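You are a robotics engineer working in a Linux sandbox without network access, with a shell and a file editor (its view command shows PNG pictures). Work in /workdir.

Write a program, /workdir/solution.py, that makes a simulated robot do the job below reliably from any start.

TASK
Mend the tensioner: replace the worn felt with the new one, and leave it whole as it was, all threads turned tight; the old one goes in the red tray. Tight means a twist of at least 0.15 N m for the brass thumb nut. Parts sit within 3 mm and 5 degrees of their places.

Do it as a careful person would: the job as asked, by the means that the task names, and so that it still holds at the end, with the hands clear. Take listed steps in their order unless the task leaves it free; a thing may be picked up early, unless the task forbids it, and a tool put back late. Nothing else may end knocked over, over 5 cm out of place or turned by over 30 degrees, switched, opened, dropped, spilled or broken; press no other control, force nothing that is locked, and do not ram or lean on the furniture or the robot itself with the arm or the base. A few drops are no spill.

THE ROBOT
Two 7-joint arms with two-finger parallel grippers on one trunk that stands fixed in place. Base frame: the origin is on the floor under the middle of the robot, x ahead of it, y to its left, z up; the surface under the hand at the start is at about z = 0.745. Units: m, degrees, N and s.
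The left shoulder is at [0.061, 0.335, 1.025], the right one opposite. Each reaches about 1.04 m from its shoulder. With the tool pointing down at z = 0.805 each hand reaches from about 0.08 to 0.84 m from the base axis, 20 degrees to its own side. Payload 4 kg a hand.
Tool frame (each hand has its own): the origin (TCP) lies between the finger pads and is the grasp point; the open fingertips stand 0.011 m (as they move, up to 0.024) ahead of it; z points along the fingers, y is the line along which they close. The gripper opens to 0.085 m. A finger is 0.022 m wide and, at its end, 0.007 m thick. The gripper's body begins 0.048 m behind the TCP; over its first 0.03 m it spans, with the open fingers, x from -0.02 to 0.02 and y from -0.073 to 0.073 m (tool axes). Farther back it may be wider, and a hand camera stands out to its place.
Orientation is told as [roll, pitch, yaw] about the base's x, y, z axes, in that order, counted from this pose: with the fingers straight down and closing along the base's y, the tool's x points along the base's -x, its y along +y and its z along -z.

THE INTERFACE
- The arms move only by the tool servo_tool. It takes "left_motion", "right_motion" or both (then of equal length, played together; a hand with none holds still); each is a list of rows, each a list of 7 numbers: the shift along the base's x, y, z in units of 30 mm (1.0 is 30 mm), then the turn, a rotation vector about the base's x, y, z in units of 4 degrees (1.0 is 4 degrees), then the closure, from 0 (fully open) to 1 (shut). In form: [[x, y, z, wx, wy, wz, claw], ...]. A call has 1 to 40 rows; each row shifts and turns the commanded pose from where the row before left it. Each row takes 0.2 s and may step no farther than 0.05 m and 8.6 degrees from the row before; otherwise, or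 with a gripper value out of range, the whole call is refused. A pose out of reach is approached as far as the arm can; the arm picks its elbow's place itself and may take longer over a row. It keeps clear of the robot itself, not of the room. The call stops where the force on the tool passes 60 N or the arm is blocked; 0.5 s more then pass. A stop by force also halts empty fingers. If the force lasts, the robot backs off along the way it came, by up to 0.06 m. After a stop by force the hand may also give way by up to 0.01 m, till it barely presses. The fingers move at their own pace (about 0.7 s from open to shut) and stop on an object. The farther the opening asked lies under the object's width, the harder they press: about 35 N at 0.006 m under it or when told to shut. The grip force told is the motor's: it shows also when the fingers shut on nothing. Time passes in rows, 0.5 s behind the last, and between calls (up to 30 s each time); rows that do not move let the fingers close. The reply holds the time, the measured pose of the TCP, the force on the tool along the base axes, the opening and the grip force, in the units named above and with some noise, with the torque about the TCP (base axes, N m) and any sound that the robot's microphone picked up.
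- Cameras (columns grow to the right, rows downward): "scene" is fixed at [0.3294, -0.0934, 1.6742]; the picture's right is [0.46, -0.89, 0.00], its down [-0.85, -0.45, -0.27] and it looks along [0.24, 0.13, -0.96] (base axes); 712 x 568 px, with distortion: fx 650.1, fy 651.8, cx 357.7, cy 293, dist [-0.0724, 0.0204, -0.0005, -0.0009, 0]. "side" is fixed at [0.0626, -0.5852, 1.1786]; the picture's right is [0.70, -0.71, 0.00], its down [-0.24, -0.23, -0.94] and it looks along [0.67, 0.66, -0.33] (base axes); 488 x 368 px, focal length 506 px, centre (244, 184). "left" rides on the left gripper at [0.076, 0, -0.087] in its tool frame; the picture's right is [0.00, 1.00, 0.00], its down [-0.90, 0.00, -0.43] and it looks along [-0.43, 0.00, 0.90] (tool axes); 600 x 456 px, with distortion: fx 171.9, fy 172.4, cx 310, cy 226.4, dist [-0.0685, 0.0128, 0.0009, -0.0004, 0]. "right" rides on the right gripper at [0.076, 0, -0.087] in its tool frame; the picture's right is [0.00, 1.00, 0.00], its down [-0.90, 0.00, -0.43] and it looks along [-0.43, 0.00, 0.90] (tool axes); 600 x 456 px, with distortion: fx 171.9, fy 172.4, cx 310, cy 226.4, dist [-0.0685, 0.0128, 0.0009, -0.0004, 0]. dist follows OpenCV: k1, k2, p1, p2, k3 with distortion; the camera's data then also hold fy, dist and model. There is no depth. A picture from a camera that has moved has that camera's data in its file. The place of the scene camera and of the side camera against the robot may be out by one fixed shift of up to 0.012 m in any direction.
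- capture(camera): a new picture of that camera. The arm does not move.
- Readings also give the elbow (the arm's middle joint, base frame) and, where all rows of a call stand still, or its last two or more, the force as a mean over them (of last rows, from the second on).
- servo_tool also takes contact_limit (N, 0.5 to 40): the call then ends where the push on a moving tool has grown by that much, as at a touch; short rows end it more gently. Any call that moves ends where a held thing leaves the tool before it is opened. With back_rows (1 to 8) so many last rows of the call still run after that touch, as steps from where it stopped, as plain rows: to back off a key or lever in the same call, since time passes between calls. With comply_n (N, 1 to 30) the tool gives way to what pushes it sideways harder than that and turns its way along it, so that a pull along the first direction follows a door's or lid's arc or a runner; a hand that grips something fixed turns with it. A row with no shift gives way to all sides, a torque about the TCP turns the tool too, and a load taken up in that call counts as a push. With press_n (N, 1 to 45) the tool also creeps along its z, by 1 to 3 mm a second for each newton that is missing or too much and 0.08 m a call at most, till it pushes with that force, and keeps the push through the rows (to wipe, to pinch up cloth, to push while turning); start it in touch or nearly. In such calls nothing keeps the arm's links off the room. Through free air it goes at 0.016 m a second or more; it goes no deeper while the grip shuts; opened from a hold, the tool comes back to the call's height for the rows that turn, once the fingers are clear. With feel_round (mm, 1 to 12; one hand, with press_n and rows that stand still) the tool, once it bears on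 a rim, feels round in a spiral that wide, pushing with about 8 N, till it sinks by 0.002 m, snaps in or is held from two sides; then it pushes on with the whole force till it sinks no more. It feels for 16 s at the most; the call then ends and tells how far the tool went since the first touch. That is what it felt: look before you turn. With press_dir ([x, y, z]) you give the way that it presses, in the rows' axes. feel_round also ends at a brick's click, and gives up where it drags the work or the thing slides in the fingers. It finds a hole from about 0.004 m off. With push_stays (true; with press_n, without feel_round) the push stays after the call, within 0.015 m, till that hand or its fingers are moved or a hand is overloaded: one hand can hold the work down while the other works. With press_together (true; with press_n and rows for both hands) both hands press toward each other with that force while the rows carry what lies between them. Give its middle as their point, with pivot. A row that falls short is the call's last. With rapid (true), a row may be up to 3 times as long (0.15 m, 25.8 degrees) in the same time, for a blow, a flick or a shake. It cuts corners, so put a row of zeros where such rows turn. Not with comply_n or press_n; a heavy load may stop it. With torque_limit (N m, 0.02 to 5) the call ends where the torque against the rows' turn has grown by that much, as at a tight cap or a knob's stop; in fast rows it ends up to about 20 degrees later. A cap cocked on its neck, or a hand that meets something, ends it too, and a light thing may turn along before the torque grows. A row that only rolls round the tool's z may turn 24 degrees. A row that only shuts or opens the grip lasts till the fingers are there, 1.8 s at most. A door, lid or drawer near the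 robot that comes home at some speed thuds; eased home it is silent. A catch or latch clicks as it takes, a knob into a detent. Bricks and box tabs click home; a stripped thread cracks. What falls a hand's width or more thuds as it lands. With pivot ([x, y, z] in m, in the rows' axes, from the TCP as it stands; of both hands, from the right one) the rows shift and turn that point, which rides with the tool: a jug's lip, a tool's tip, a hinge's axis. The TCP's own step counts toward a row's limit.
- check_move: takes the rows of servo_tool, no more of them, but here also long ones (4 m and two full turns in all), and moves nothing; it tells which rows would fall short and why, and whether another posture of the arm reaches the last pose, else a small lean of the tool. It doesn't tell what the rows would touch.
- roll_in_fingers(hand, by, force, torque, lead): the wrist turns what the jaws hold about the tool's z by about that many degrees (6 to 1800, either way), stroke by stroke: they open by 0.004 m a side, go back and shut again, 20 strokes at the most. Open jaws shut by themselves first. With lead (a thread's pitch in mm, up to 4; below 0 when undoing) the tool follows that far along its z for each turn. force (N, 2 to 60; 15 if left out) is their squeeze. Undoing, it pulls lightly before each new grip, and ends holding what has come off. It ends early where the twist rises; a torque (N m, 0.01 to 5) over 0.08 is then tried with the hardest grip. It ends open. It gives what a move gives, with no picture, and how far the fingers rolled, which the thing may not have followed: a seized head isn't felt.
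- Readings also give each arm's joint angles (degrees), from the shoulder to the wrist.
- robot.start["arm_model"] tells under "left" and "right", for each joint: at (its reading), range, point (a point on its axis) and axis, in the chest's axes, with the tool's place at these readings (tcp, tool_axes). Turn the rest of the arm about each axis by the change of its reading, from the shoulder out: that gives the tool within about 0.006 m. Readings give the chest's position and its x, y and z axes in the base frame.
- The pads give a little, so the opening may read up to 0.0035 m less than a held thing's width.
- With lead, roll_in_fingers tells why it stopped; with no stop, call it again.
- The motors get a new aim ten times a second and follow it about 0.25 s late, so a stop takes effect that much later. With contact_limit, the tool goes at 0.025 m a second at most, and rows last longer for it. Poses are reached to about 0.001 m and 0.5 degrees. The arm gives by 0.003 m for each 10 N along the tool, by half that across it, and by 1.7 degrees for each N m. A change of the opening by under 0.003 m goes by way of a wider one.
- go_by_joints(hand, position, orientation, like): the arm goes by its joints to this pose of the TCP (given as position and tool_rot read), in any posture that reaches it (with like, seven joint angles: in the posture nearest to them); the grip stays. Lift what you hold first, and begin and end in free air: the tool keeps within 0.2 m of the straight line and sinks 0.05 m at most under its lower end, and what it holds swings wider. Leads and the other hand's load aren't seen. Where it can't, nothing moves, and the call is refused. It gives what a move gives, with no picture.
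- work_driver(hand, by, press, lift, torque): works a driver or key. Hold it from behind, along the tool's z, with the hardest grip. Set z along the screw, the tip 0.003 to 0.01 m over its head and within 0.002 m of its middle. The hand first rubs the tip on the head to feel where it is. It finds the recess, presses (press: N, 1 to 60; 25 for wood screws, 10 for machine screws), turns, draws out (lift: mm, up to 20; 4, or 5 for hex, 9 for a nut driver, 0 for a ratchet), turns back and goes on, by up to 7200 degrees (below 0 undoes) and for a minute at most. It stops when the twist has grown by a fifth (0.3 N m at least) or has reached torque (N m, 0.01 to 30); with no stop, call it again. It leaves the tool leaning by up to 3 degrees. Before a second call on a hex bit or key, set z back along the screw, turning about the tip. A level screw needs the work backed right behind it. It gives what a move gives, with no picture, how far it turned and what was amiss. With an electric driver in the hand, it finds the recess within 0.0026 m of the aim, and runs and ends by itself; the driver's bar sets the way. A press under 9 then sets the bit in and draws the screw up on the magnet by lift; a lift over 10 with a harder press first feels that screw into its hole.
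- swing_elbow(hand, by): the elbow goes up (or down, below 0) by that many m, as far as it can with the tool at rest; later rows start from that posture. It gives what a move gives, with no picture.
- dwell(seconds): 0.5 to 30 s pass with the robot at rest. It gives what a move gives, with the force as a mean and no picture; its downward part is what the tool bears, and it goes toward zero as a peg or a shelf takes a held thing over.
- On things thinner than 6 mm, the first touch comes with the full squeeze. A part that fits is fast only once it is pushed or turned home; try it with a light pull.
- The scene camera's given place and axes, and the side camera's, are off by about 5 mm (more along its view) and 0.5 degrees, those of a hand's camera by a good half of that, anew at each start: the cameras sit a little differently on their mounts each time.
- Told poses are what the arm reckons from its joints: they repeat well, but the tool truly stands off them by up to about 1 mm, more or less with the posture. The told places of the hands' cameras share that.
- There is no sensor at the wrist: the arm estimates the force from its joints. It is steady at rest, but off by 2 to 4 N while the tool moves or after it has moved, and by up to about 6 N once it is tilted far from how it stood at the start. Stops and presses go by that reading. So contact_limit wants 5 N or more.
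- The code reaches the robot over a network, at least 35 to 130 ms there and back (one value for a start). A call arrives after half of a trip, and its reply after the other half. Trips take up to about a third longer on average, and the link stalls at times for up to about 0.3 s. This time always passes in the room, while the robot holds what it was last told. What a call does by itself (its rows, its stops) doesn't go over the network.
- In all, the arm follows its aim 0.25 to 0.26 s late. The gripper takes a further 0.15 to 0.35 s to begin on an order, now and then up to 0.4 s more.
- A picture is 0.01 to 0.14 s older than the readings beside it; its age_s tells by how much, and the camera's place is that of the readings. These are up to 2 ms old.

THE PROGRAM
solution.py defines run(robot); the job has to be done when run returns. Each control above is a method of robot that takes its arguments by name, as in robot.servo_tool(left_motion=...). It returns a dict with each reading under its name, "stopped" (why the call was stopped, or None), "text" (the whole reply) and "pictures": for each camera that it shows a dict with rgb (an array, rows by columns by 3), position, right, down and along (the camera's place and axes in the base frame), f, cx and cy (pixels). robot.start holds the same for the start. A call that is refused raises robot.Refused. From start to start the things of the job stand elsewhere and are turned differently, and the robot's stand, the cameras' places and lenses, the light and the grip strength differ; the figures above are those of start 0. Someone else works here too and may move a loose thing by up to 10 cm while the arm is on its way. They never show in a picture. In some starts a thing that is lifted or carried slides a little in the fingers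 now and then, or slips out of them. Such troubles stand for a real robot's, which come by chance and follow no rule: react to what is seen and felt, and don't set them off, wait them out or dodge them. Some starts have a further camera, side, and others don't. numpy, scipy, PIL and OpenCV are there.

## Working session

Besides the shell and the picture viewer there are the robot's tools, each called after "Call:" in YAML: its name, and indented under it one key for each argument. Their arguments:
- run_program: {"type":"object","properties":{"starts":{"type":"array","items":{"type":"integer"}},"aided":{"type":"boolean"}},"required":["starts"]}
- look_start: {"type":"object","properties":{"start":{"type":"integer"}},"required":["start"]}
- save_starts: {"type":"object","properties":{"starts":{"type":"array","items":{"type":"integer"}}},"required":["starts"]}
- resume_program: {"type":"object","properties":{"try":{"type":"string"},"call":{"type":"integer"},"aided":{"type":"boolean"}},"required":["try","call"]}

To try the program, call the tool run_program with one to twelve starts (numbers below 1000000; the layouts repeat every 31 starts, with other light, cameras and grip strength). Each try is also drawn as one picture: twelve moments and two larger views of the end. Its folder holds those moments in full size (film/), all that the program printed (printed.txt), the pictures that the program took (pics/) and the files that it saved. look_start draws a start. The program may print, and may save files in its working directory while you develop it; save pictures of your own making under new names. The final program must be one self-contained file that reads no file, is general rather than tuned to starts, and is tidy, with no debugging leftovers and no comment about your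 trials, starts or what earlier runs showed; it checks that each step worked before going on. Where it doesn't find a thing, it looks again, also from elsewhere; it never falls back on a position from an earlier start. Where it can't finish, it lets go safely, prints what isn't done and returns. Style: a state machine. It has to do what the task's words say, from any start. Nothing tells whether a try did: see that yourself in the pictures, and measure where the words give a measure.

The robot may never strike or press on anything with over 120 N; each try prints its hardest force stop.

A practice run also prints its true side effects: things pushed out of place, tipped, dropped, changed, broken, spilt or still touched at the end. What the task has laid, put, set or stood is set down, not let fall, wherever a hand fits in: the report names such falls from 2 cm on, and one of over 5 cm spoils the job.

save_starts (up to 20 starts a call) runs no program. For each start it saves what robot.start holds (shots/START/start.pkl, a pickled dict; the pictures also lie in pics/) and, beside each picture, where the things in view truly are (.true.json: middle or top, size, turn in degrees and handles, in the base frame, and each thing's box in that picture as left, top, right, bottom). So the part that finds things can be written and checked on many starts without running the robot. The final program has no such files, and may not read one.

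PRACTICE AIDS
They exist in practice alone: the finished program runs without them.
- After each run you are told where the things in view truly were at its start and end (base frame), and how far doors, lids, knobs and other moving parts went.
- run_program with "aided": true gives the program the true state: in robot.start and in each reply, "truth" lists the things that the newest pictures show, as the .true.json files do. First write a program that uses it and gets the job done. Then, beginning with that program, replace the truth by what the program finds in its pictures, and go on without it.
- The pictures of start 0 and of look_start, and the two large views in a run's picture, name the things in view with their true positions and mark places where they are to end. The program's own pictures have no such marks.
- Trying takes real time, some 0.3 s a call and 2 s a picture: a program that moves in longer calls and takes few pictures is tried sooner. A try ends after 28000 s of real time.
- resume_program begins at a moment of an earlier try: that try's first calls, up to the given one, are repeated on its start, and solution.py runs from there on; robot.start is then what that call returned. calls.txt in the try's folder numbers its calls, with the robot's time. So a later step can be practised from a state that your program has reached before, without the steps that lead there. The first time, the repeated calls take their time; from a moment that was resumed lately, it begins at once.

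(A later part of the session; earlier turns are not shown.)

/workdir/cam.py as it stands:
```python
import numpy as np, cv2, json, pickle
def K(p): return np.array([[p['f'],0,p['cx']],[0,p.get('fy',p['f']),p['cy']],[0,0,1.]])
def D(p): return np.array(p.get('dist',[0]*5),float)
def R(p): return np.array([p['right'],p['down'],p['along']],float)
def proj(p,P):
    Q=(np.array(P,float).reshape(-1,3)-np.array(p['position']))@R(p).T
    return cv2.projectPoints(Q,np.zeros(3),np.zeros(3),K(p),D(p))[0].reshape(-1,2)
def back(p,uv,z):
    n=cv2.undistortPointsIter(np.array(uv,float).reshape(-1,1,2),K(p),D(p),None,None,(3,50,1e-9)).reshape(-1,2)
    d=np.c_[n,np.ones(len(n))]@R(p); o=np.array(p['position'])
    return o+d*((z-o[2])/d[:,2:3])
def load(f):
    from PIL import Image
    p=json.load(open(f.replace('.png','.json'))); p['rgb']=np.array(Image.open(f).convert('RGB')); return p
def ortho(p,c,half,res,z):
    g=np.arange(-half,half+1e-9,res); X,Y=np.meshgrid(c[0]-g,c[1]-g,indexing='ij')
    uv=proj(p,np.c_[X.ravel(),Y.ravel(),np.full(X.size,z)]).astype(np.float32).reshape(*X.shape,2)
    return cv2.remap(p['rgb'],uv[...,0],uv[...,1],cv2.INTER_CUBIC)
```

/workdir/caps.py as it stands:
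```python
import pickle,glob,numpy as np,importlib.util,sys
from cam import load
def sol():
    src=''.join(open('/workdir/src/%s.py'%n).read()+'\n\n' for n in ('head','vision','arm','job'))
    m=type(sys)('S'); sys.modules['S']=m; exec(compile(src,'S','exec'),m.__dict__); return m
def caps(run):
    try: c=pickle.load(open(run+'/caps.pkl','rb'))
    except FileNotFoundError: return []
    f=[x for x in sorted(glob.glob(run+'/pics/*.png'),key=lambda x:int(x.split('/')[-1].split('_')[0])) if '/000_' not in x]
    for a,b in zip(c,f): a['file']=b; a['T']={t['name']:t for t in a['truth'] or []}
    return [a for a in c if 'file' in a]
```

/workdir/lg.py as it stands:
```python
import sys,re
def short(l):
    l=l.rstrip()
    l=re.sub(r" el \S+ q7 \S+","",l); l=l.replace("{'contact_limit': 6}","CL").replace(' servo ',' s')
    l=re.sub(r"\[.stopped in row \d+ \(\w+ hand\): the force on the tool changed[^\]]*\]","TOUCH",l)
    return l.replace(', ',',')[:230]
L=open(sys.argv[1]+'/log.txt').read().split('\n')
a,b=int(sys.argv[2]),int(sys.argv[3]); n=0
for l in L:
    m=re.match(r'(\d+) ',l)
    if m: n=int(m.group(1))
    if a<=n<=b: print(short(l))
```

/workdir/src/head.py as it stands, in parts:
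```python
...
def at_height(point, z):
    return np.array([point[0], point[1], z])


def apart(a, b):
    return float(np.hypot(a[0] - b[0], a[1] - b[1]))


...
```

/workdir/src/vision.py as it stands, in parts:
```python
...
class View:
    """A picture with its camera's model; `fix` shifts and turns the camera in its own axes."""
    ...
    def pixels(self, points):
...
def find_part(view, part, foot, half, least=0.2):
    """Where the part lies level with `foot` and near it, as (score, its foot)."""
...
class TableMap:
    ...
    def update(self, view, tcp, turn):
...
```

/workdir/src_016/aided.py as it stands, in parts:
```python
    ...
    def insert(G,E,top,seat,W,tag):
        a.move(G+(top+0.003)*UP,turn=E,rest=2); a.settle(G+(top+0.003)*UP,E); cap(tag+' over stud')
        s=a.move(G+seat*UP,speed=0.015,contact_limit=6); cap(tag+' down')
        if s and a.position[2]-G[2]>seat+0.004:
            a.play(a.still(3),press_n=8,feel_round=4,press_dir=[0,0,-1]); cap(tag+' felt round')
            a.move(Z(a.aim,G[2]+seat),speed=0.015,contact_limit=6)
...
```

```bash
cd /workdir; python3 slides.py runs/021_* | cut -c1-200; python3 lg.py runs/021_start65 0 89 | grep -v "CAP\| s[0-9] .*0.0[0-9]* 0.[012]$" | cut -c1-200 | head -90; ls runs/021_start65/pics | grep png | tr '\n' ' '
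```

```text
021_start65 12 discard worn SLIP [0.684 0.021 0.804] -> [0.684 0.021 0.804] t 168 tcp [0.6665, -0.1463, 0.8099]
021_start65 38 fit new JUMP new [0.67  0.1   0.792] -> [0.715 0.078 0.761] t 31  tcp [0.7209, 0.06, 0.8195]
021_start65 44 grip new JUMP new [0.714 0.078 0.761] -> [0.704 0.084 0.758] t 18  tcp [0.72, 0.0607, 0.783]
START new [0.698,0.235,0.766] t0 disc [0.632,0.134,0.753] t0 nut [0.631,0.059,0.751] t0 y25 worn [0.714,0.025,0.753] t180 tray [0.67,-0.17,0.755] t0 hold [0.698,0.235,0.759] t0
== survey thumb nut
== slipped worn felt
  -> sightings [[0.7158,0.0247,0.7489]] point [0.7088,0.0127,0.8074]
PRINT the worn felt slipped out; trying again
== find worn felt
  -> free_pose [-80.3063,6.0] point [0.7088,0.0127,0.8074]
  -> sightings [[0.7148,0.0247,0.7489]] point [0.7167,0.0262,0.8064]
== grip worn felt
7 245.3 s13 CL p [0.7137,0.0286,0.7742] r [0.2,-5.9,-79.7] F [-1.3,1.5,0.5] g 0.0468 0.1
8 246.7 s1  p [0.7138,0.0286,0.7744] r [0.2,-5.9,-79.7] F [-1.0,1.4,0.5] g 0.034 24.3
== take_hold worn felt
  -> held_centre [0.7146,0.0252,0.7489] point [0.7144,0.0257,0.7489]
== discard worn felt
10 249.1 s8  p [0.714,0.0285,0.8236] r [0.2,-5.9,-79.7] F [0.0,1.2,-1.2] g 0.034 24.1  worn [0.714,0.025,0.802] t180
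  -> way_to [[0.6852,0.0205,0.7449],[0.67,-0.17,0.749]] point [0.7148,0.0251,0.7981]
11 251.0 s6  p [0.6791,0.0275,0.8244] r [0.0,-17.9,-51.3] F [-0.2,1.9,-1.1] g 0.034 24.7  worn [0.684,0.021,0.804] t168
12 253.7 s11  p [0.6665,-0.1463,0.8099] r [0.1,-18.0,-63.1] F [-1.3,1.4,0.1] g 0.0248 0.0 ['stopped in row 11 (left hand): the held thing left the tool; the commanded pose is now the measured one']
== slipped worn felt
  -> sightings [[0.6788,-0.0672,0.7449],[0.7068,-0.2832,0.7449]] point [0.6728,-0.1502,0.8076]
PRINT the worn felt slipped out; trying again
== find worn felt
  -> free_pose [-58.0021,6.0] point [0.6728,-0.1502,0.8076]
  -> sightings [[0.6788,-0.0672,0.7449]] point [0.6794,-0.066,0.8071]
== grip worn felt
19 262.9 s14 CL p [0.6776,-0.0654,0.7698] r [-0.1,-5.8,-57.9] F [-0.5,1.2,0.1] g 0.0468 0.0
20 264.4 s1  p [0.6777,-0.0653,0.7699] r [-0.1,-5.8,-57.9] F [-0.4,1.4,-0.4] g 0.0336 24.7  worn [0.679,-0.068,0.748] t180
== take_hold worn felt
  -> held_centre [0.6794,-0.0678,0.7449] point [0.6794,-0.0676,0.7449]
== discard worn felt
22 266.4 s6  p [0.6786,-0.0647,0.8063] r [-0.1,-5.8,-57.9] F [-0.8,2.1,-0.3] g 0.0336 24.3  worn [0.68,-0.068,0.785] t180
  -> way_to [[0.67,-0.17,0.749]] point [0.6803,-0.0672,0.7813]
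23 268.4 s7  p [0.6666,-0.1632,0.8085] r [0.1,-18.2,-64.3] F [-0.6,1.7,-0.8] g 0.0336 24.6  worn [0.669,-0.17,0.788] t168
  -> way_to [[0.67,-0.164,0.7489]] point [0.6704,-0.1706,0.7847]
25 269.6 s2  p [0.6667,-0.158,0.8075] r [0.1,-14.9,-64.4] F [-0.3,2.3,-0.8] g 0.0336 24.4  worn [0.669,-0.164,0.787] t171
26 272.5 s11 CL p [0.6668,-0.1584,0.774] r [0.1,-14.9,-64.4] F [-1.2,1.5,1.0] g 0.0336 24.0 TOUCH worn [0.669,-0.165,0.753] t176
27 273.7 s3 CL p [0.6673,-0.1588,0.774] r [0.1,-15.1,-64.4] F [-2.7,2.4,6.0] g 0.0336 24.6
28 275.4 s1  p [0.6673,-0.1586,0.7739] r [0.0,-15.1,-64.4] F [-1.4,1.3,0.2] g 0.0416 0.0  worn [0.669,-0.165,0.752] t180
== check_tray worn felt
PRINT done: put the worn felt in the tray
== find new felt
  -> free_pose [-33.9146,0.0] point [0.6705,-0.164,0.804]
31 280.9 s15  p [0.6978,0.235,0.8276] r [-0.2,-0.2,-33.9] F [-1.3,1.1,-0.3] g 0.0468 0.0
  -> sightings [[0.699,0.236,0.7629],[0.706,0.232,0.7449]] point [0.6978,0.2349,0.806]
== grip new felt
34 284.8 s10 CL p [0.6983,0.2358,0.7845] r [-0.1,-0.2,-34.0] F [0.0,1.0,-0.4] g 0.0468 0.1
35 286.0 s1  p [0.6983,0.2359,0.7846] r [-0.1,-0.2,-34.0] F [-0.2,0.6,-0.7] g 0.034 27.2  new [0.698,0.235,0.766] t1
== take_hold new felt
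== fit new felt
36 287.4 s4  p [0.6984,0.2366,0.8025] r [-0.1,-0.2,-34.0] F [-2.0,1.2,-1.7] g 0.034 27.3  new [0.698,0.236,0.784] t1
  -> way_to [[0.6702,0.1005,0.7449],[0.7202,0.0605,0.7449]] point [0.6983,0.2367,0.7808]
37 289.7 s8  p [0.6699,0.1002,0.811] r [-0.2,-0.3,-46.2] F [-0.7,1.9,-1.5] g 0.034 27.4  new [0.67,0.1,0.792] t1
38 291.3 s5  p [0.7209,0.06,0.8195] r [0.0,-0.1,-47.6] F [-1.3,2.3,-1.0] g 0.0239 0.1  new [0.715,0.078,0.761] t31
== slipped new felt
  -> sightings [] point [0.7209,0.0598,0.8068]
PRINT the new felt slipped out; trying again
== grip new felt
43 298.0 s11 CL p [0.7199,0.0606,0.7828] r [0.0,-0.1,-47.6] F [-1.1,1.9,0.5] g 0.0472 0.0  new [0.714,0.078,0.761] t30
44 299.2 s1  p [0.72,0.0607,0.783] r [0.0,-0.1,-47.6] F [-1.2,1.7,0.3] g 0.0252 0.0  new [0.704,0.084,0.758] t18
PRINT the new felt is not in the fingers; trying again
== find new felt
  -> sightings [] point [0.7202,0.0606,0.8072]
  -> sightings [] point [0.7202,0.0606,0.8072]
  -> sightings [[0.6332,0.1355,0.7449]] point [0.6902,0.0604,0.8849]
  -> free_pose [-44.1799,0.0] point [0.6902,0.0604,0.8849]
  -> sightings [] point [0.6332,0.1354,0.8075]
  -> sightings [] point [0.6332,0.1354,0.8075]
  -> sightings [] point [0.6895,0.0602,0.8847]
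  -> sightings [[0.6932,0.0795,0.7489],[0.7342,0.1305,0.7489]] point [0.6895,0.0602,0.8847]
  -> free_pose [-46.962,0.0] point [0.6895,0.0602,0.8847]
  -> sightings [] point [0.6932,0.0798,0.8067]
  -> free_pose [-131.8673,0.0] point [0.6932,0.0798,0.8067]
64 322.2 s14  p [0.7346,0.1303,0.8318] r [-0.1,-0.1,-131.8] F [0.2,1.4,-1.2] g 0.0472 0.1
  -> sightings [] point [0.7345,0.1303,0.8072]
66 325.7 s13  p [0.6902,0.0609,0.91] r [0.0,-0.3,-48.4] F [0.1,1.0,-1.9] g 0.0853 0.0
  -> sightings [[0.7072,0.0865,0.7489]] point [0.69,0.0607,0.8859]
  -> free_pose [-60.9938,0.0] point [0.69,0.0607,0.8859]
  -> sightings [] point [0.7074,0.0869,0.8064]
  -> sightings [[0.6932,0.0795,0.7489],[0.7342,0.1305,0.7489]] point [0.7074,0.0869,0.8064]
  -> sightings [] point [0.6904,0.0607,0.8846]
  -> sightings [[0.6932,0.0795,0.7489]] point [0.6904,0.0607,0.8846]
  -> sightings [] point [0.6903,0.0609,0.8849]
  -> sightings [[0.6932,0.0785,0.7489]] point [0.6903,0.0609,0.8849]
  -> sightings [] point [0.6901,0.0607,0.885]
  -> sightings [[0.6932,0.0785,0.7489]] point [0.6901,0.0607,0.885]
== let_go new felt
== withdraw new felt
PRINT Stopped: the new felt is not to be found. Not done: fit the new felt; fit the pressure disc; put the thumb nut on; turn the thumb nut tight.

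143_left.png 145_left.png 150_left.png 156_left.png 159_left.png 163_left.png 166_left.png 173_left.png 175_left.png 185_left.png 193_left.png 194_scene.png 197_left.png 198_scene.png 201_left.png 204_left.png 205_scene.png 208_left.png 210_left.png 213_left.png 214_scene.png 217_left.png 220_left.png 221_scene.png 225_left.png 226_scene.png 230_left.png 231_scene.png 
```

```bash
cd /workdir; cat > v/t8.py <<'E'
import sys; sys.path.insert(0,'/workdir')
from caps import *
import cv2
S=sol(); tiles=[]
N={S.NUT:'brass thumb nut',S.DISC:'sprung pressure disc',S.WORN:'worn felt',S.NEW:'new felt'}
for run in sys.argv[1:]:
  last={}
  for a in caps(run):
    last.update(a['T'])
    if a['cam']=='scene' or a['part'] is None or a['held']: continue
    p=[q for q in N if q.name==a['part']][0]; t=last.get(N[p])
    if not t or not 14<t['tilt']<166: continue
    c=np.array(t['centre']); v=S.View(load(a['file']),a['fix']); level=S.at_height(c,a['stud'][2]+0.002)
    if S.apart(c,a['point'])>0.1: continue
    f=S.find_part(v,p,level,0.02,0.05)[:1]
    print(a['file'][5:],a['state'],t['centre'],t['tilt'],'d',round(S.apart(c,a['point']),3),[(round(float(s),2),(1000*(x-c))[:2].round()) for s,x in f],[round(float(max([0]+[s for s,_ in S.find_part(v,q,level,0.02)])),2) for q in N])
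    u=np.clip(v.pixels(c).astype(int),50,[549,405])
    tiles.append(cv2.resize(v.rgb[u[1]-50:u[1]+50,u[0]-50:u[0]+50,::-1],None,fx=2.6,fy=2.6,interpolation=cv2.INTER_CUBIC))
tiles=tiles[:15]; tiles+=[tiles[0]*0]*(-len(tiles)%5)
cv2.imwrite('v/a.png',np.vstack([np.hstack(tiles[i:i+5]) for i in range(0,len(tiles),5)]))
E
python3 v/t8.py runs/020_start62 runs/021_start65
```

```text
020_start62/pics/143_left.png slipped [0.655, -0.043, 0.765] 54 d 0.09 [(0.34, array([7., 1.]))] [0.0, 0.0, 0.34, 0.0]
020_start62/pics/151_left.png find [0.655, -0.043, 0.765] 54 d 0.055 [(0.38, array([ 1., -4.]))] [0.0, 0.0, 0.38, 0.0]
020_start62/pics/155_left.png find [0.655, -0.043, 0.765] 54 d 0.056 [(0.69, array([ 4., -4.]))] [0.0, 0.0, 0.69, 0.0]
020_start62/pics/159_left.png find [0.655, -0.043, 0.765] 54 d 0.006 [(0.6, array([ 4., -4.]))] [0.0, 0.0, 0.6, 0.0]
021_start65/pics/185_left.png slipped [0.715, 0.078, 0.761] 31 d 0.019 [(0.65, array([ 3., -1.]))] [0.0, 0.36, 0.0, 0.65]
021_start65/pics/193_left.png find [0.704, 0.084, 0.758] 18 d 0.029 [(0.77, array([ 2., -1.]))] [0.0, 0.38, 0.0, 0.77]
021_start65/pics/197_left.png find [0.704, 0.084, 0.758] 18 d 0.027 [(0.86, array([ 3., -1.]))] [0.0, 0.37, 0.0, 0.86]
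021_start65/pics/201_left.png find [0.704, 0.084, 0.758] 18 d 0.088 [(0.55, array([ 6., -4.]))] [0.0, 0.3, 0.0, 0.55]
021_start65/pics/204_left.png find [0.704, 0.084, 0.758] 18 d 0.078 [(0.72, array([ 3., -3.]))] [0.0, 0.33, 0.0, 0.72]
021_start65/pics/208_left.png find [0.704, 0.084, 0.758] 18 d 0.012 [(0.66, array([ 3., -1.]))] [0.0, 0.32, 0.0, 0.66]
021_start65/pics/210_left.png find [0.704, 0.084, 0.758] 18 d 0.055 [(0.63, array([-3., -4.]))] [0.0, 0.3, 0.0, 0.63]
021_start65/pics/217_left.png find [0.704, 0.084, 0.758] 18 d 0.004 [(0.73, array([ 2., -2.]))] [0.0, 0.36, 0.0, 0.73]
```

View /workdir/v/a.png

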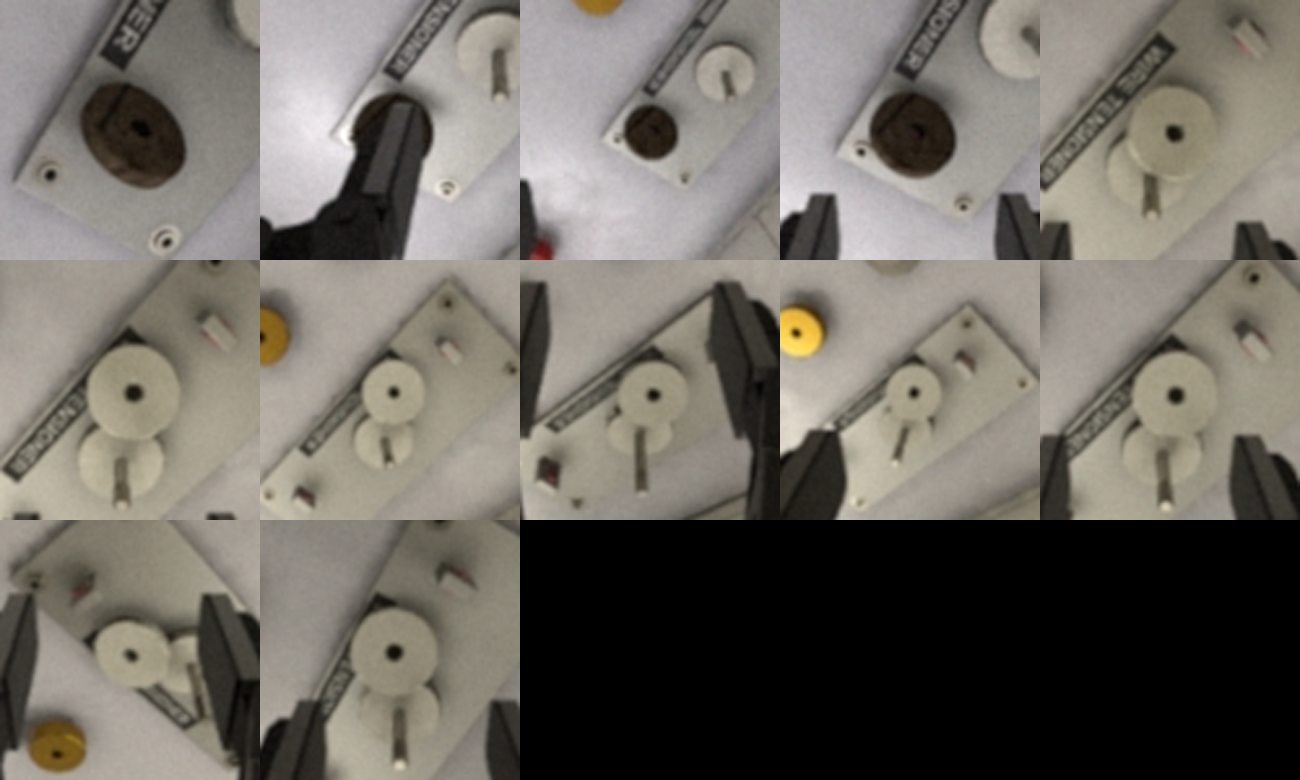

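```bash
cd /workdir && ls && wc -l src/*.py && cat src/head.py && cat src/vision.py
```

```text
__pycache__
body.py
build.sh
cam.py
caps.py
ev.py
lg.py
mont.py
pics
resume.py
runs
shots
slides.py
solution.py
src
src_016
start0
sub.py
summ.py
v
xlib.py
   92 src/aided.py
  193 src/arm.py
   61 src/debug.py
   64 src/head.py
  666 src/job.py
  150 src/motion.py
   24 src/t_screw.py
   14 src/t_tight.py
   32 src/view.py
  257 src/vision.py
 1553 total
"""Mends the wire tensioner: takes the stack apart, swaps the felt and screws it tight again."""
from typing import NamedTuple

import cv2
import numpy as np
from scipy.optimize import least_squares
from scipy.spatial.transform import Rotation

UP = np.array([0.0, 0.0, 1.0])
STILL = np.zeros(3)

# The bench and the parts, in metres; heights count from the table top.
TABLE = 0.745
STUD_TOP = 0.047
PLATE_SIZE = (0.170, 0.070)
PLATE_TOP = 0.004
LABEL_OFFSET = 0.0275
HOLDER_SEAT = 0.018
TRAY_SIZE = (0.100, 0.080)
TRAY_RIM = 0.020
TRAY_FLOOR = 0.004


class Part(NamedTuple):
    name: str
    width: float      # where the fingers hold it
    height: float
    radius: float
    seat: float       # of its foot, when it sits on the stud
    tips: float       # how far over its foot the fingertips end
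    rings: tuple      # its round edges, each as radius and height over its foot


NUT = Part("thumb nut", 0.0295, 0.013, 0.015, 0.035, 0.0015, ((0.0031, 0.013), (0.0147, 0.013)))
DISC = Part("pressure disc", 0.020, 0.015, 0.018, 0.020, 0.0055, ((0.0028, 0.015), (0.0102, 0.015), (0.018, 0.003)))
WORN = Part("worn felt", 0.0335, 0.006, 0.017, 0.014, 0.001, ((0.0035, 0.006), (0.017, 0.006)))
NEW = WORN._replace(name="new felt")


class Trouble(Exception):
    """The job cannot go on."""


class Slip(Exception):
    """The part has left the fingers."""


def at_height(point, z):
    return np.array([point[0], point[1], z])


def apart(a, b):
    return float(np.hypot(a[0] - b[0], a[1] - b[1]))


def direction(degrees):
    angle = np.radians(degrees)
    return np.stack([np.cos(angle), np.sin(angle), np.zeros_like(angle)], axis=-1)


def ramp(value, low, high):
    return np.clip((value - low) / (high - low), 0.0, 1.0)


# ---------------------------------------------------------------- seeing

class View:
    """A picture with its camera's model; `fix` shifts and turns the camera in its own axes."""

    def __init__(self, picture, fix=np.zeros(6)):
        self.picture = picture
        self.rgb = np.asarray(picture["rgb"])[..., :3]
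        axes = np.array([picture["right"], picture["down"], picture["along"]], float)
        self.origin = np.array(picture["position"], float) + fix[:3] @ axes
        self.axes = Rotation.from_rotvec(fix[3:]).as_matrix() @ axes
        self.focal = np.array([picture["f"], picture.get("fy", picture["f"])], float)
        self.centre = np.array([picture["cx"], picture["cy"]], float)
        self.dist = np.zeros(5) if picture.get("dist") is None else np.array(picture["dist"], float)
        self.size = np.array(self.rgb.shape[1::-1])

    def pixels(self, points):
        local = (np.asarray(points, float) - self.origin) @ self.axes.T
        depth = np.maximum(local[..., 2], 1e-6)
        x, y = local[..., 0] / depth, local[..., 1] / depth
        r2 = x * x + y * y
        k1, k2, p1, p2, k3 = self.dist
        gain = 1 + r2 * (k1 + r2 * (k2 + r2 * k3))
        bent = np.stack([x * gain + 2 * p1 * x * y + p2 * (r2 + 2 * x * x),
                         y * gain + 2 * p2 * x * y + p1 * (r2 + 2 * y * y)], axis=-1)
        in_field = r2 < 0.4 * np.sum((self.size / self.focal) ** 2)
        return np.where(in_field[..., None], bent * self.focal + self.centre, -10.0)

    def sample(self, points):
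        """The colours at a grid of points, and which of these points the picture shows."""
        at = self.pixels(points).astype(np.float32)
        shown = np.all((at > 1) & (at < self.size - 2), axis=-1)
        colours = cv2.remap(self.rgb.astype(np.float32), at, None, cv2.INTER_CUBIC, borderMode=cv2.BORDER_REPLICATE)
        return np.maximum(colours, 0) * shown[..., None], shown

    def white(self, near, half=0.2):
        """The colour of the table, the brightest wide surface round a point."""
        colours, shown = self.sample(square(near, half, half / 40))
        colours = colours[shown]
        if len(colours) < 50:
            return np.full(3, 255.0)
        level = colours.min(axis=1)
        low, high = np.percentile(level, [75, 92])
        return np.median(colours[(level >= low) & (level <= high)], axis=0) + 1


def square(centre, half, step):
    line = np.arange(-round(half / step), round(half / step) + 1) * step
    x, y = np.meshgrid(line, line)
    return np.stack([x, y, np.zeros_like(x)], axis=-1) + centre


class Plan:
    """A view redrawn from straight above, on the level plane through `centre`."""

    def __init__(self, view, centre, half, step, white):
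        self.step = step
        self.points = square(centre, half, step)
        colours, self.shown = view.sample(self.points)
        self.rgb = (colours / white).astype(np.float32)
        red, green, blue = np.moveaxis(self.rgb, -1, 0)
        self.light = self.rgb.mean(axis=-1)
        self.yellow = (green - blue) / (green + blue + 0.05)
        self.red = (red - green) / (red + green + 0.05)

    def offsets(self, reach):
        return np.moveaxis(square(STILL, reach + 2 * self.step, self.step)[..., :2], -1, 0)

    def mean(self, layer, weights):
        return cv2.filter2D(layer.astype(np.float32), -1, (weights / np.abs(weights).sum()).astype(np.float32))

    def zone(self, layer, inner, outer):
        """The layer's mean between two circles round each point."""
        radius = np.hypot(*self.offsets(outer))
        return self.mean(layer, 1.0 * ((radius >= inner) & (radius <= outer)))

    def slopes(self):
        level = np.log(self.rgb + 0.1)
        per_mm = 0.001 / (8 * self.step)
        return cv2.Sobel(level, -1, 1, 0) * per_mm, cv2.Sobel(level, -1, 0, 1) * per_mm

    def edges(self):
        return np.sqrt(sum(slope ** 2 for slope in self.slopes()).sum(axis=-1))

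    def ring(self, radius):
        """How well the edges round each point follow a circle: 1 for a whole one, 0 for none."""
        dx, dy = self.slopes()
        energy = (dx * dx + dy * dy).sum(axis=-1) + 0.03 ** 2
        x, y = self.offsets(radius)
        weights = np.maximum(0, 1 - np.abs(np.hypot(x, y) - radius) / (1.2 * self.step))
        angle = 2 * np.arctan2(y, x)
        fit = 0
        for layer, wave in (((dx * dx - dy * dy), np.cos(angle)), (2 * dx * dy, np.sin(angle))):
            fit = fit + cv2.filter2D(layer.sum(axis=-1) / energy, -1, (weights * wave / weights.sum()).astype(np.float32))
        return fit

    def peaks(self, score, least, spacing=0.02):
        """The local maxima of a score as (value, point), the best first."""
        size = 2 * int(spacing / self.step) + 1
        score = (score * self.shown).astype(np.float32)
        top = (score >= least) & (score >= cv2.dilate(score, np.ones((size, size), np.uint8)))
        return sorted(zip(score[top], self.points[top]), key=lambda peak: -peak[0])


def find_tensioner(view, near, half):
    """The top of the brass nut on its labelled plate, and the way the label faces; or None."""
    white = view.white(at_height(near, TABLE), half)
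    plan = Plan(view, at_height(near, TABLE + NUT.seat + NUT.height), half, 0.002, white)
    brass = ramp(plan.yellow, 0.12, 0.28)
    ways = direction(np.arange(0.0, 360.0, 2.0))[:, None]
    line = np.cross(UP, ways) * np.linspace(-0.036, 0.036, 25)[:, None]
    found = []
    for score, top in plan.peaks(plan.zone(brass, 0.004, 0.013) - plan.zone(brass, 0.018, 0.026), 0.8):
        foot = at_height(top, TABLE + PLATE_TOP)
        light = lambda out: np.log((view.sample(foot + ways * out + line)[0] / white).mean(axis=-1) + 0.1)
        contrast = np.max([np.clip(np.minimum(light(out - 0.008), light(out + 0.008)) - light(out), -0.1, 0.3).mean(axis=1)
                           for out in LABEL_OFFSET + np.arange(-0.004, 0.005, 0.002)], axis=0)
        contrast[ways[:, 0] @ top > 0] = 0
        if contrast.max() > 0.12:
            found.append((contrast.max() * score, top, ways[contrast.argmax(), 0]))
    return max(found, key=lambda entry: entry[0])[1:] if found else None


def find_holder(view, near, half):
    """Where a white felt lies on the black holder, as (score, top of the felt)."""
    white = view.white(at_height(near, TABLE), half)
    top = Plan(view, at_height(near, TABLE + HOLDER_SEAT + NEW.height), half, 0.002, white)
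    base = Plan(view, at_height(near, TABLE + 0.005), half, 0.002, white)
    pale, black = ramp(top.light, 0.35, 0.55) * (top.yellow < 0.2), ramp(base.light, 0.55, 0.35)
    score = top.zone(pale, 0.006, 0.014) * base.zone(black, 0.020, 0.028) * base.zone(1 - black, 0.036, 0.044)
    return top.peaks(score, 0.6)


def find_tray(view, near, half):
    """Where the red tray stands, as (score, middle of its rim)."""
    white = view.white(at_height(near, TABLE), half)
    plan = Plan(view, at_height(near, TABLE + TRAY_RIM), half, 0.003, white)
    red = ramp(plan.red, 0.16, 0.28) * (plan.yellow < 0.2)
    layer = red - (1 - red) * ramp(plan.light, 0.4, 0.6)
    x, y = plan.offsets(np.hypot(*TRAY_SIZE) / 2)
    fits = []
    for along in direction(np.arange(0.0, 180.0, 7.5)):
        inside = (np.abs(x * along[0] + y * along[1]) < TRAY_SIZE[0] / 2) & (np.abs(y * along[0] - x * along[1]) < TRAY_SIZE[1] / 2)
        fits.append(plan.mean(layer, 1.0 * inside))
    return plan.peaks(np.max(fits, axis=0), 0.27, 0.05)


def likeness(plan, part):
    """How well the colours round each point suit the part's top, from 0 to 1."""
    brass, dark = ramp(plan.yellow, 0.15, 0.3), ramp(plan.light, 0.55, 0.4)
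    plain = ramp(plan.red, 0.3, 0.2)
    if part is NUT:
        glaring = ramp(plan.yellow, 0.04, 0.1) * ramp(plan.light, 1.05, 1.2)
        return plan.zone(np.maximum(brass, glaring), 0.005, 0.012)
    if part is WORN:
        return plan.zone(dark * plain * ramp(plan.yellow, 0.42, 0.3), 0.006, 0.014)
    if part is NEW:
        pale = ramp(plan.light, 0.3, 0.45) * plain * (1 - brass)
        return plan.zone(pale * ramp(plan.edges(), 0.25, 0.1), 0.007, 0.0135)
    steel = ramp(plan.light, 0.15, 0.3) * plain * (1 - brass)
    face = plan.zone(plan.light, 0.0045, 0.009)
    return plan.zone(steel, 0.0045, 0.009) * ramp(plan.zone(plan.light, 0, 0.0016) / (face + 0.01), 0.9, 0.65)


def find_part(view, part, foot, half, least=0.2):
    """Where the part lies level with `foot` and near it, as (score, its foot)."""
    white = view.white(at_height(foot, TABLE))
    plans = {rise: Plan(view, foot + rise * UP, half + 0.022, 0.001, white) for _, rise in part.rings}
    weights = np.sqrt([radius for radius, _ in part.rings])
    fit = np.average([plans[rise].ring(radius) for radius, rise in part.rings], axis=0, weights=weights)
    top = plans[part.height]
    peaks = top.peaks(fit * likeness(top, part), least, 0.01)
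    return [(score, point - part.height * UP) for score, point in peaks if apart(point, foot) <= half]


def identify(view, foot):
    """Which part it is that lies at this place."""
    return max((NUT, DISC, WORN, NEW), key=lambda part: max([0] + [score for score, _ in find_part(view, part, foot, 0.014)]))


def centre_of(view, part, foot, on_pin=False):
    """The part's foot to a fraction of a millimetre, from the edges of its top; a pin hides those of its hole."""
    ways = direction(np.arange(0.0, 360.0, 7.5))
    rays = np.arange(len(ways))
    reach = np.arange(-0.002, 0.00201, 0.00025)
    rings = part.rings[1:] if on_pin else part.rings[:1] if part in (NUT, DISC) else part.rings
    radii = [radius for radius, _ in rings]
    centre = foot + part.height * UP
    for _ in range(3):
        edges = []
        for radius in radii:
            colours = np.sqrt(view.sample(centre + ways[:, None] * (radius + reach)[:, None])[0] + 5)
            change = colours[:, 4:] - colours[:, :-4]
            if part is NUT:
                strength = change[..., 0] - 0.7 * change[..., 2]
            elif part is DISC:
                strength = change.sum(axis=-1)
            else:
                strength = np.linalg.norm(change, axis=-1)
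            k = np.clip(strength.argmax(axis=1), 1, strength.shape[1] - 2)
            before, peak, after = (strength[rays, k + shift] for shift in (-1, 0, 1))
            between = np.clip(0.5 * (before - after) / np.minimum(before - 2 * peak + after, -1e-6), -1, 1)
            edges.append(1000 * ways[:, :2] * (radius + reach[k + 2] + 0.00025 * between)[:, None])
        misfit = lambda x: np.concatenate([np.linalg.norm(edge - x[:2], axis=1) - size for edge, size in zip(edges, x[2:])])
        fit = least_squares(misfit, np.r_[0, 0, 1000 * np.array(radii)], loss="cauchy", f_scale=0.3)
        centre = centre + np.r_[fit.x[:2], 0] / 1000
    return centre - part.height * UP


def shows_boss(view, foot):
    """Whether the nut lies upside down, so that the boss on its underside is to be seen."""
    plan = Plan(view, foot + NUT.height * UP, 0.012, 0.0005, view.white(at_height(foot, TABLE)))
    return any(apart(point, foot) < 0.0015 for _, point in plan.peaks(plan.ring(0.007), 0.48, 0.001))


def fit_camera(marks, top, height_doubt):
    """The hand camera's true mounting and the nut's true top, from its (picture, pixel) in several views."""
    def unpack(x):
        return np.r_[x[:3] / 1000, np.radians(x[3:6])], top + x[6:] / 1000

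    def misfit(x):
        fix, point = unpack(x)
        seen = np.concatenate([View(picture, fix).pixels(point) - pixel for picture, pixel in marks])
        return np.r_[seen / 0.25, x[:3] / 3.0, x[3:6] / 0.3, x[6:8] / 30, x[8] / (1000 * height_doubt)]

    fit = least_squares(misfit, np.zeros(9))
    return (*unpack(fit.x), 0.25 * np.abs(fit.fun[:2 * len(marks)]).max())


class TableMap:
    """Where the hand camera last saw bare table."""
    HALF, STEP = 0.27, 0.003

    def __init__(self, centre):
        self.centre = centre
        self.points = square(centre, self.HALF, self.STEP)
        self.bare = np.zeros(self.points.shape[:2], bool)

    def update(self, view, tcp, turn):
        plan = Plan(view, self.centre, self.HALF, self.STEP, view.white(at_height(tcp, TABLE)))
        bare = (plan.light > 0.45) & (np.abs(plan.yellow) < 0.08) & (np.abs(plan.red) < 0.08) & (plan.edges() < 0.05)
        camera, rays = (view.origin - tcp) @ turn.as_matrix(), (self.points - view.origin) @ turn.as_matrix()
        at_tips = camera + rays * (camera[2] + 0.026) / np.maximum(-rays[..., 2:], 1e-6)
        past_tips = at_tips[..., 0] + 0.026
        behind_fingers = (past_tips > 0) & (np.abs(at_tips[..., 1]) < 0.05 + 1.5 * past_tips)
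        near = np.linalg.norm(rays, axis=-1) < 0.36
        seen = cv2.erode((plan.shown & near & ~behind_fingers).astype(np.uint8), np.ones((5, 5), np.uint8)) > 0
        self.bare[seen] = bare[seen]

    def block(self, point, radius):
        self.bare[np.linalg.norm((self.points - point)[..., :2], axis=-1) < radius] = False

    def room(self):
        """Each point's distance from anything that is not bare table."""
        return self.STEP * cv2.distanceTransform(np.pad(self.bare, 1).astype(np.uint8), cv2.DIST_L2, 5)[1:-1, 1:-1]
```

```bash
cd /workdir && cat src/arm.py
```

```text
# ---------------------------------------------------------------- moving

FULL_GAP = 0.085
HOVER = 0.062         # the empty fingertips travel this high
ELBOW_LEAN = -20.0    # degrees out of the upright plane; keeps the elbow over the bench
EASY_REACH = 0.720    # from shoulder to wrist
FULL_REACH = 0.732


def attitude(yaw, tilt=0.0):
    """The fingers point down, lean forward by `tilt` and are then turned by `yaw`."""
    return Rotation.from_euler("yz", [-tilt, yaw], degrees=True)


def wrapped(degrees):
    return (degrees + 180.0) % 360.0 - 180.0


def tip_length(gap):
    """How far the fingertips stand ahead of the TCP at this opening."""
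    return float(np.interp(gap, [0.0, 0.021, 0.035, 0.047, 0.059, 0.085], [0.0241, 0.0243, 0.0235, 0.0220, 0.0196, 0.0113]))


class Step(NamedTuple):
    """One row of a motion: a shift, a rotation vector in degrees, and a new opening if any."""
    shift: np.ndarray = STILL
    twist: np.ndarray = STILL
    opening: float = None


def spin(degrees, rise=0.0):
    """The steps that turn the upright tool about its axis."""
    count = max(1, int(np.ceil(abs(degrees) / 24)))
    return [Step(UP * rise / count, UP * degrees / count)] * count


class Kinematics:
    def __init__(self, model, chest):
        self.at = np.array(model["at"])
        self.points = np.array(model["point"]) + chest
        self.axes = np.array(model["axis"]) / np.linalg.norm(model["axis"], axis=1, keepdims=True)
        self.tcp = np.array(model["tcp"]) + chest
        self.tool = np.array(model["tool_axes"]).T
        self.shoulder = self.points[1]
        self.hand_length = float((self.tcp - self.points[5]) @ self.tool[:, 2])

    def forward(self, joints):
        """The TCP, the tool's turn and the elbow's lean at these joint angles."""
        turns = Rotation.from_rotvec(self.axes * np.radians(joints - self.at)[:, None]).as_matrix()
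        turn, shift, points = np.eye(3), np.zeros(3), []
        for own, point in zip(turns, self.points):
            points.append(turn @ point + shift)
            shift = turn @ (point - own @ point) + shift
            turn = turn @ own
        line, elbow = points[5] - points[1], points[3] - points[1]
        left = np.cross(UP, line)
        above = np.cross(line, left)
        lean = np.arctan2(elbow @ left / np.linalg.norm(left), elbow @ above / np.linalg.norm(above))
        return turn @ self.tcp + shift, Rotation.from_matrix(turn @ self.tool @ np.diag([-1.0, 1.0, -1.0])), np.degrees(lean)

    def posture(self, tcp, turn, near):
        def misfit(joints):
            at, turned, lean = self.forward(joints)
            return np.r_[1000 * (at - tcp), (turned * turn.inv()).as_rotvec(degrees=True), 0.1 * (lean - ELBOW_LEAN)]
        return wrapped(least_squares(misfit, near, max_nfev=60).x)

    def stretch(self, tcp, turn):
        return np.linalg.norm(tcp + turn.apply(UP) * self.hand_length - self.shoulder, axis=-1)


class Arm:
    """One arm, steered by a working point that rides with the tool."""

    def __init__(self, robot, side):
        self.robot, self.side, self.reply = robot, side, robot.start
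        self.model = Kinematics(robot.start["arm_model"][side], np.array(robot.start["chest position"]))
        self.lead = STILL       # from the TCP to the working point, in the axes of the upright tool
        self.opening = FULL_GAP
        self.held = None        # the width of what the fingers carry
        self.aim, self.aim_turn = self.tcp, self.turn

    def read(self, name):
        return np.array(self.reply[f"{self.side}_{name}"], float)

    @property
    def tcp(self):
        return self.read("position")

    @property
    def turn(self):
        return Rotation.from_euler("xyz", self.read("tool_rot"), degrees=True)

    @property
    def point(self):
        return self.tcp + self.turn.apply(self.lead)

    @property
    def gap(self):
        return float(self.read("finger_gap"))

    @property
    def yaw(self):
        return self.aim_turn.as_euler("xyz", degrees=True)[2]

    def steer_by(self, point):
        self.lead = self.turn.inv().apply(point - self.tcp)

    def heading(self, point):
        """The yaw for work at a point: the camera on the robot's side, the wrist clear of its stop."""
        out = point - self.model.shoulder
        return np.degrees(np.arctan2(out[1], out[0])) - 25.0

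    def stretch(self, points):
        """From the shoulder to the wrist, when the upright hand hovers over a point."""
        return self.model.stretch(points * [1, 1, 0] + (TABLE + HOVER + tip_length(0.03)) * UP, attitude(0))

    def tilt_for(self, tips, yaw):
        """The least lean of the fingers that brings their tips to a point, or None."""
        for tilt in sorted(range(-21, 46, 3), key=abs):
            turn = attitude(yaw, tilt)
            if self.model.stretch(tips + turn.apply(UP) * tip_length(0.03), turn) <= EASY_REACH:
                return tilt
        return None

    def call(self, control, **arguments):
        self.reply = getattr(self.robot, control)(hand=self.side, **arguments)
        self.aim, self.aim_turn = self.tcp, self.turn
        return self.reply["stopped"]

    def go_by_joints(self, tcp, turn):
        like = self.model.posture(tcp, turn, self.read("joint angles"))
        return self.call("go_by_joints", position=tcp.tolist(), like=like.tolist(),
                         orientation=turn.as_euler("xyz", degrees=True).tolist())

    def play(self, steps, **limits):
        """Plays a list of steps; returns why they ended early, if they did."""
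        for first in range(0, len(steps), 40):
            rows = []
            for step in steps[first:first + 40]:
                self.opening = self.opening if step.opening is None else step.opening
                self.aim = self.aim + step.shift
                self.aim_turn = Rotation.from_rotvec(step.twist, degrees=True) * self.aim_turn
                rows.append([*(step.shift / 0.03).tolist(), *(step.twist / 4).tolist(), 1 - self.opening / FULL_GAP])
            self.reply = self.robot.servo_tool(**{f"{self.side}_motion": rows}, **limits)
            stop = self.reply["stopped"] or ("out of reach" if "out of reach" in self.reply["text"] else None)
            if stop or "press_n" in limits:
                self.aim, self.aim_turn = self.tcp, self.turn
            if self.held and (self.gap < self.held - 0.004 or "left the tool" in (stop or "")):
                raise Slip
            if stop:
                return stop
        return None

    def true_aim(self):
        """Draws the reckoned aim toward the measured place, so that no drift builds up."""
        self.aim = (self.aim + self.tcp) / 2

    def steps_to(self, goal, turn=None, speed=0.12, floor=None):
        """The steps that take the working point straight to `goal`, but nowhere lower than `floor(point)`."""
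        start, tcp = self.aim + self.aim_turn.apply(self.lead), self.aim
        twist = STILL if turn is None else (turn * self.aim_turn.inv()).as_rotvec(degrees=True)
        count = int(np.ceil(max(np.linalg.norm(goal - start) / (0.2 * speed), np.linalg.norm(twist) / 7, 1)))
        steps = []
        for share in np.linspace(0, 1, count + 1)[1:]:
            point = start + share * (goal - start)
            if floor:
                point[2] = max(point[2], floor(point))
            reached = point - (Rotation.from_rotvec(share * twist, degrees=True) * self.aim_turn).apply(self.lead)
            steps.append(Step(reached - tcp, twist / count))
            tcp = reached
        return steps

    def move(self, goal, turn=None, speed=0.12, floor=None, **limits):
        stop = self.play(self.steps_to(goal, turn, speed, floor) + [Step()], **limits)
        self.true_aim()
        return stop

    def lower(self, goal, speed=0.015):
        """Lowers the working point to `goal`, or until it bears on something; returns its height."""
        before = np.inf
        for _ in range(5):
            if not self.move(goal, speed=speed, contact_limit=6) or before - self.point[2] < 0.0006:
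                break
            before = self.point[2]
        return self.point[2]

    def steps_round_to(self, yaw):
        return spin(wrapped(yaw - self.yaw))

    def set_opening(self, opening):
        self.play([Step(opening=opening)])
```

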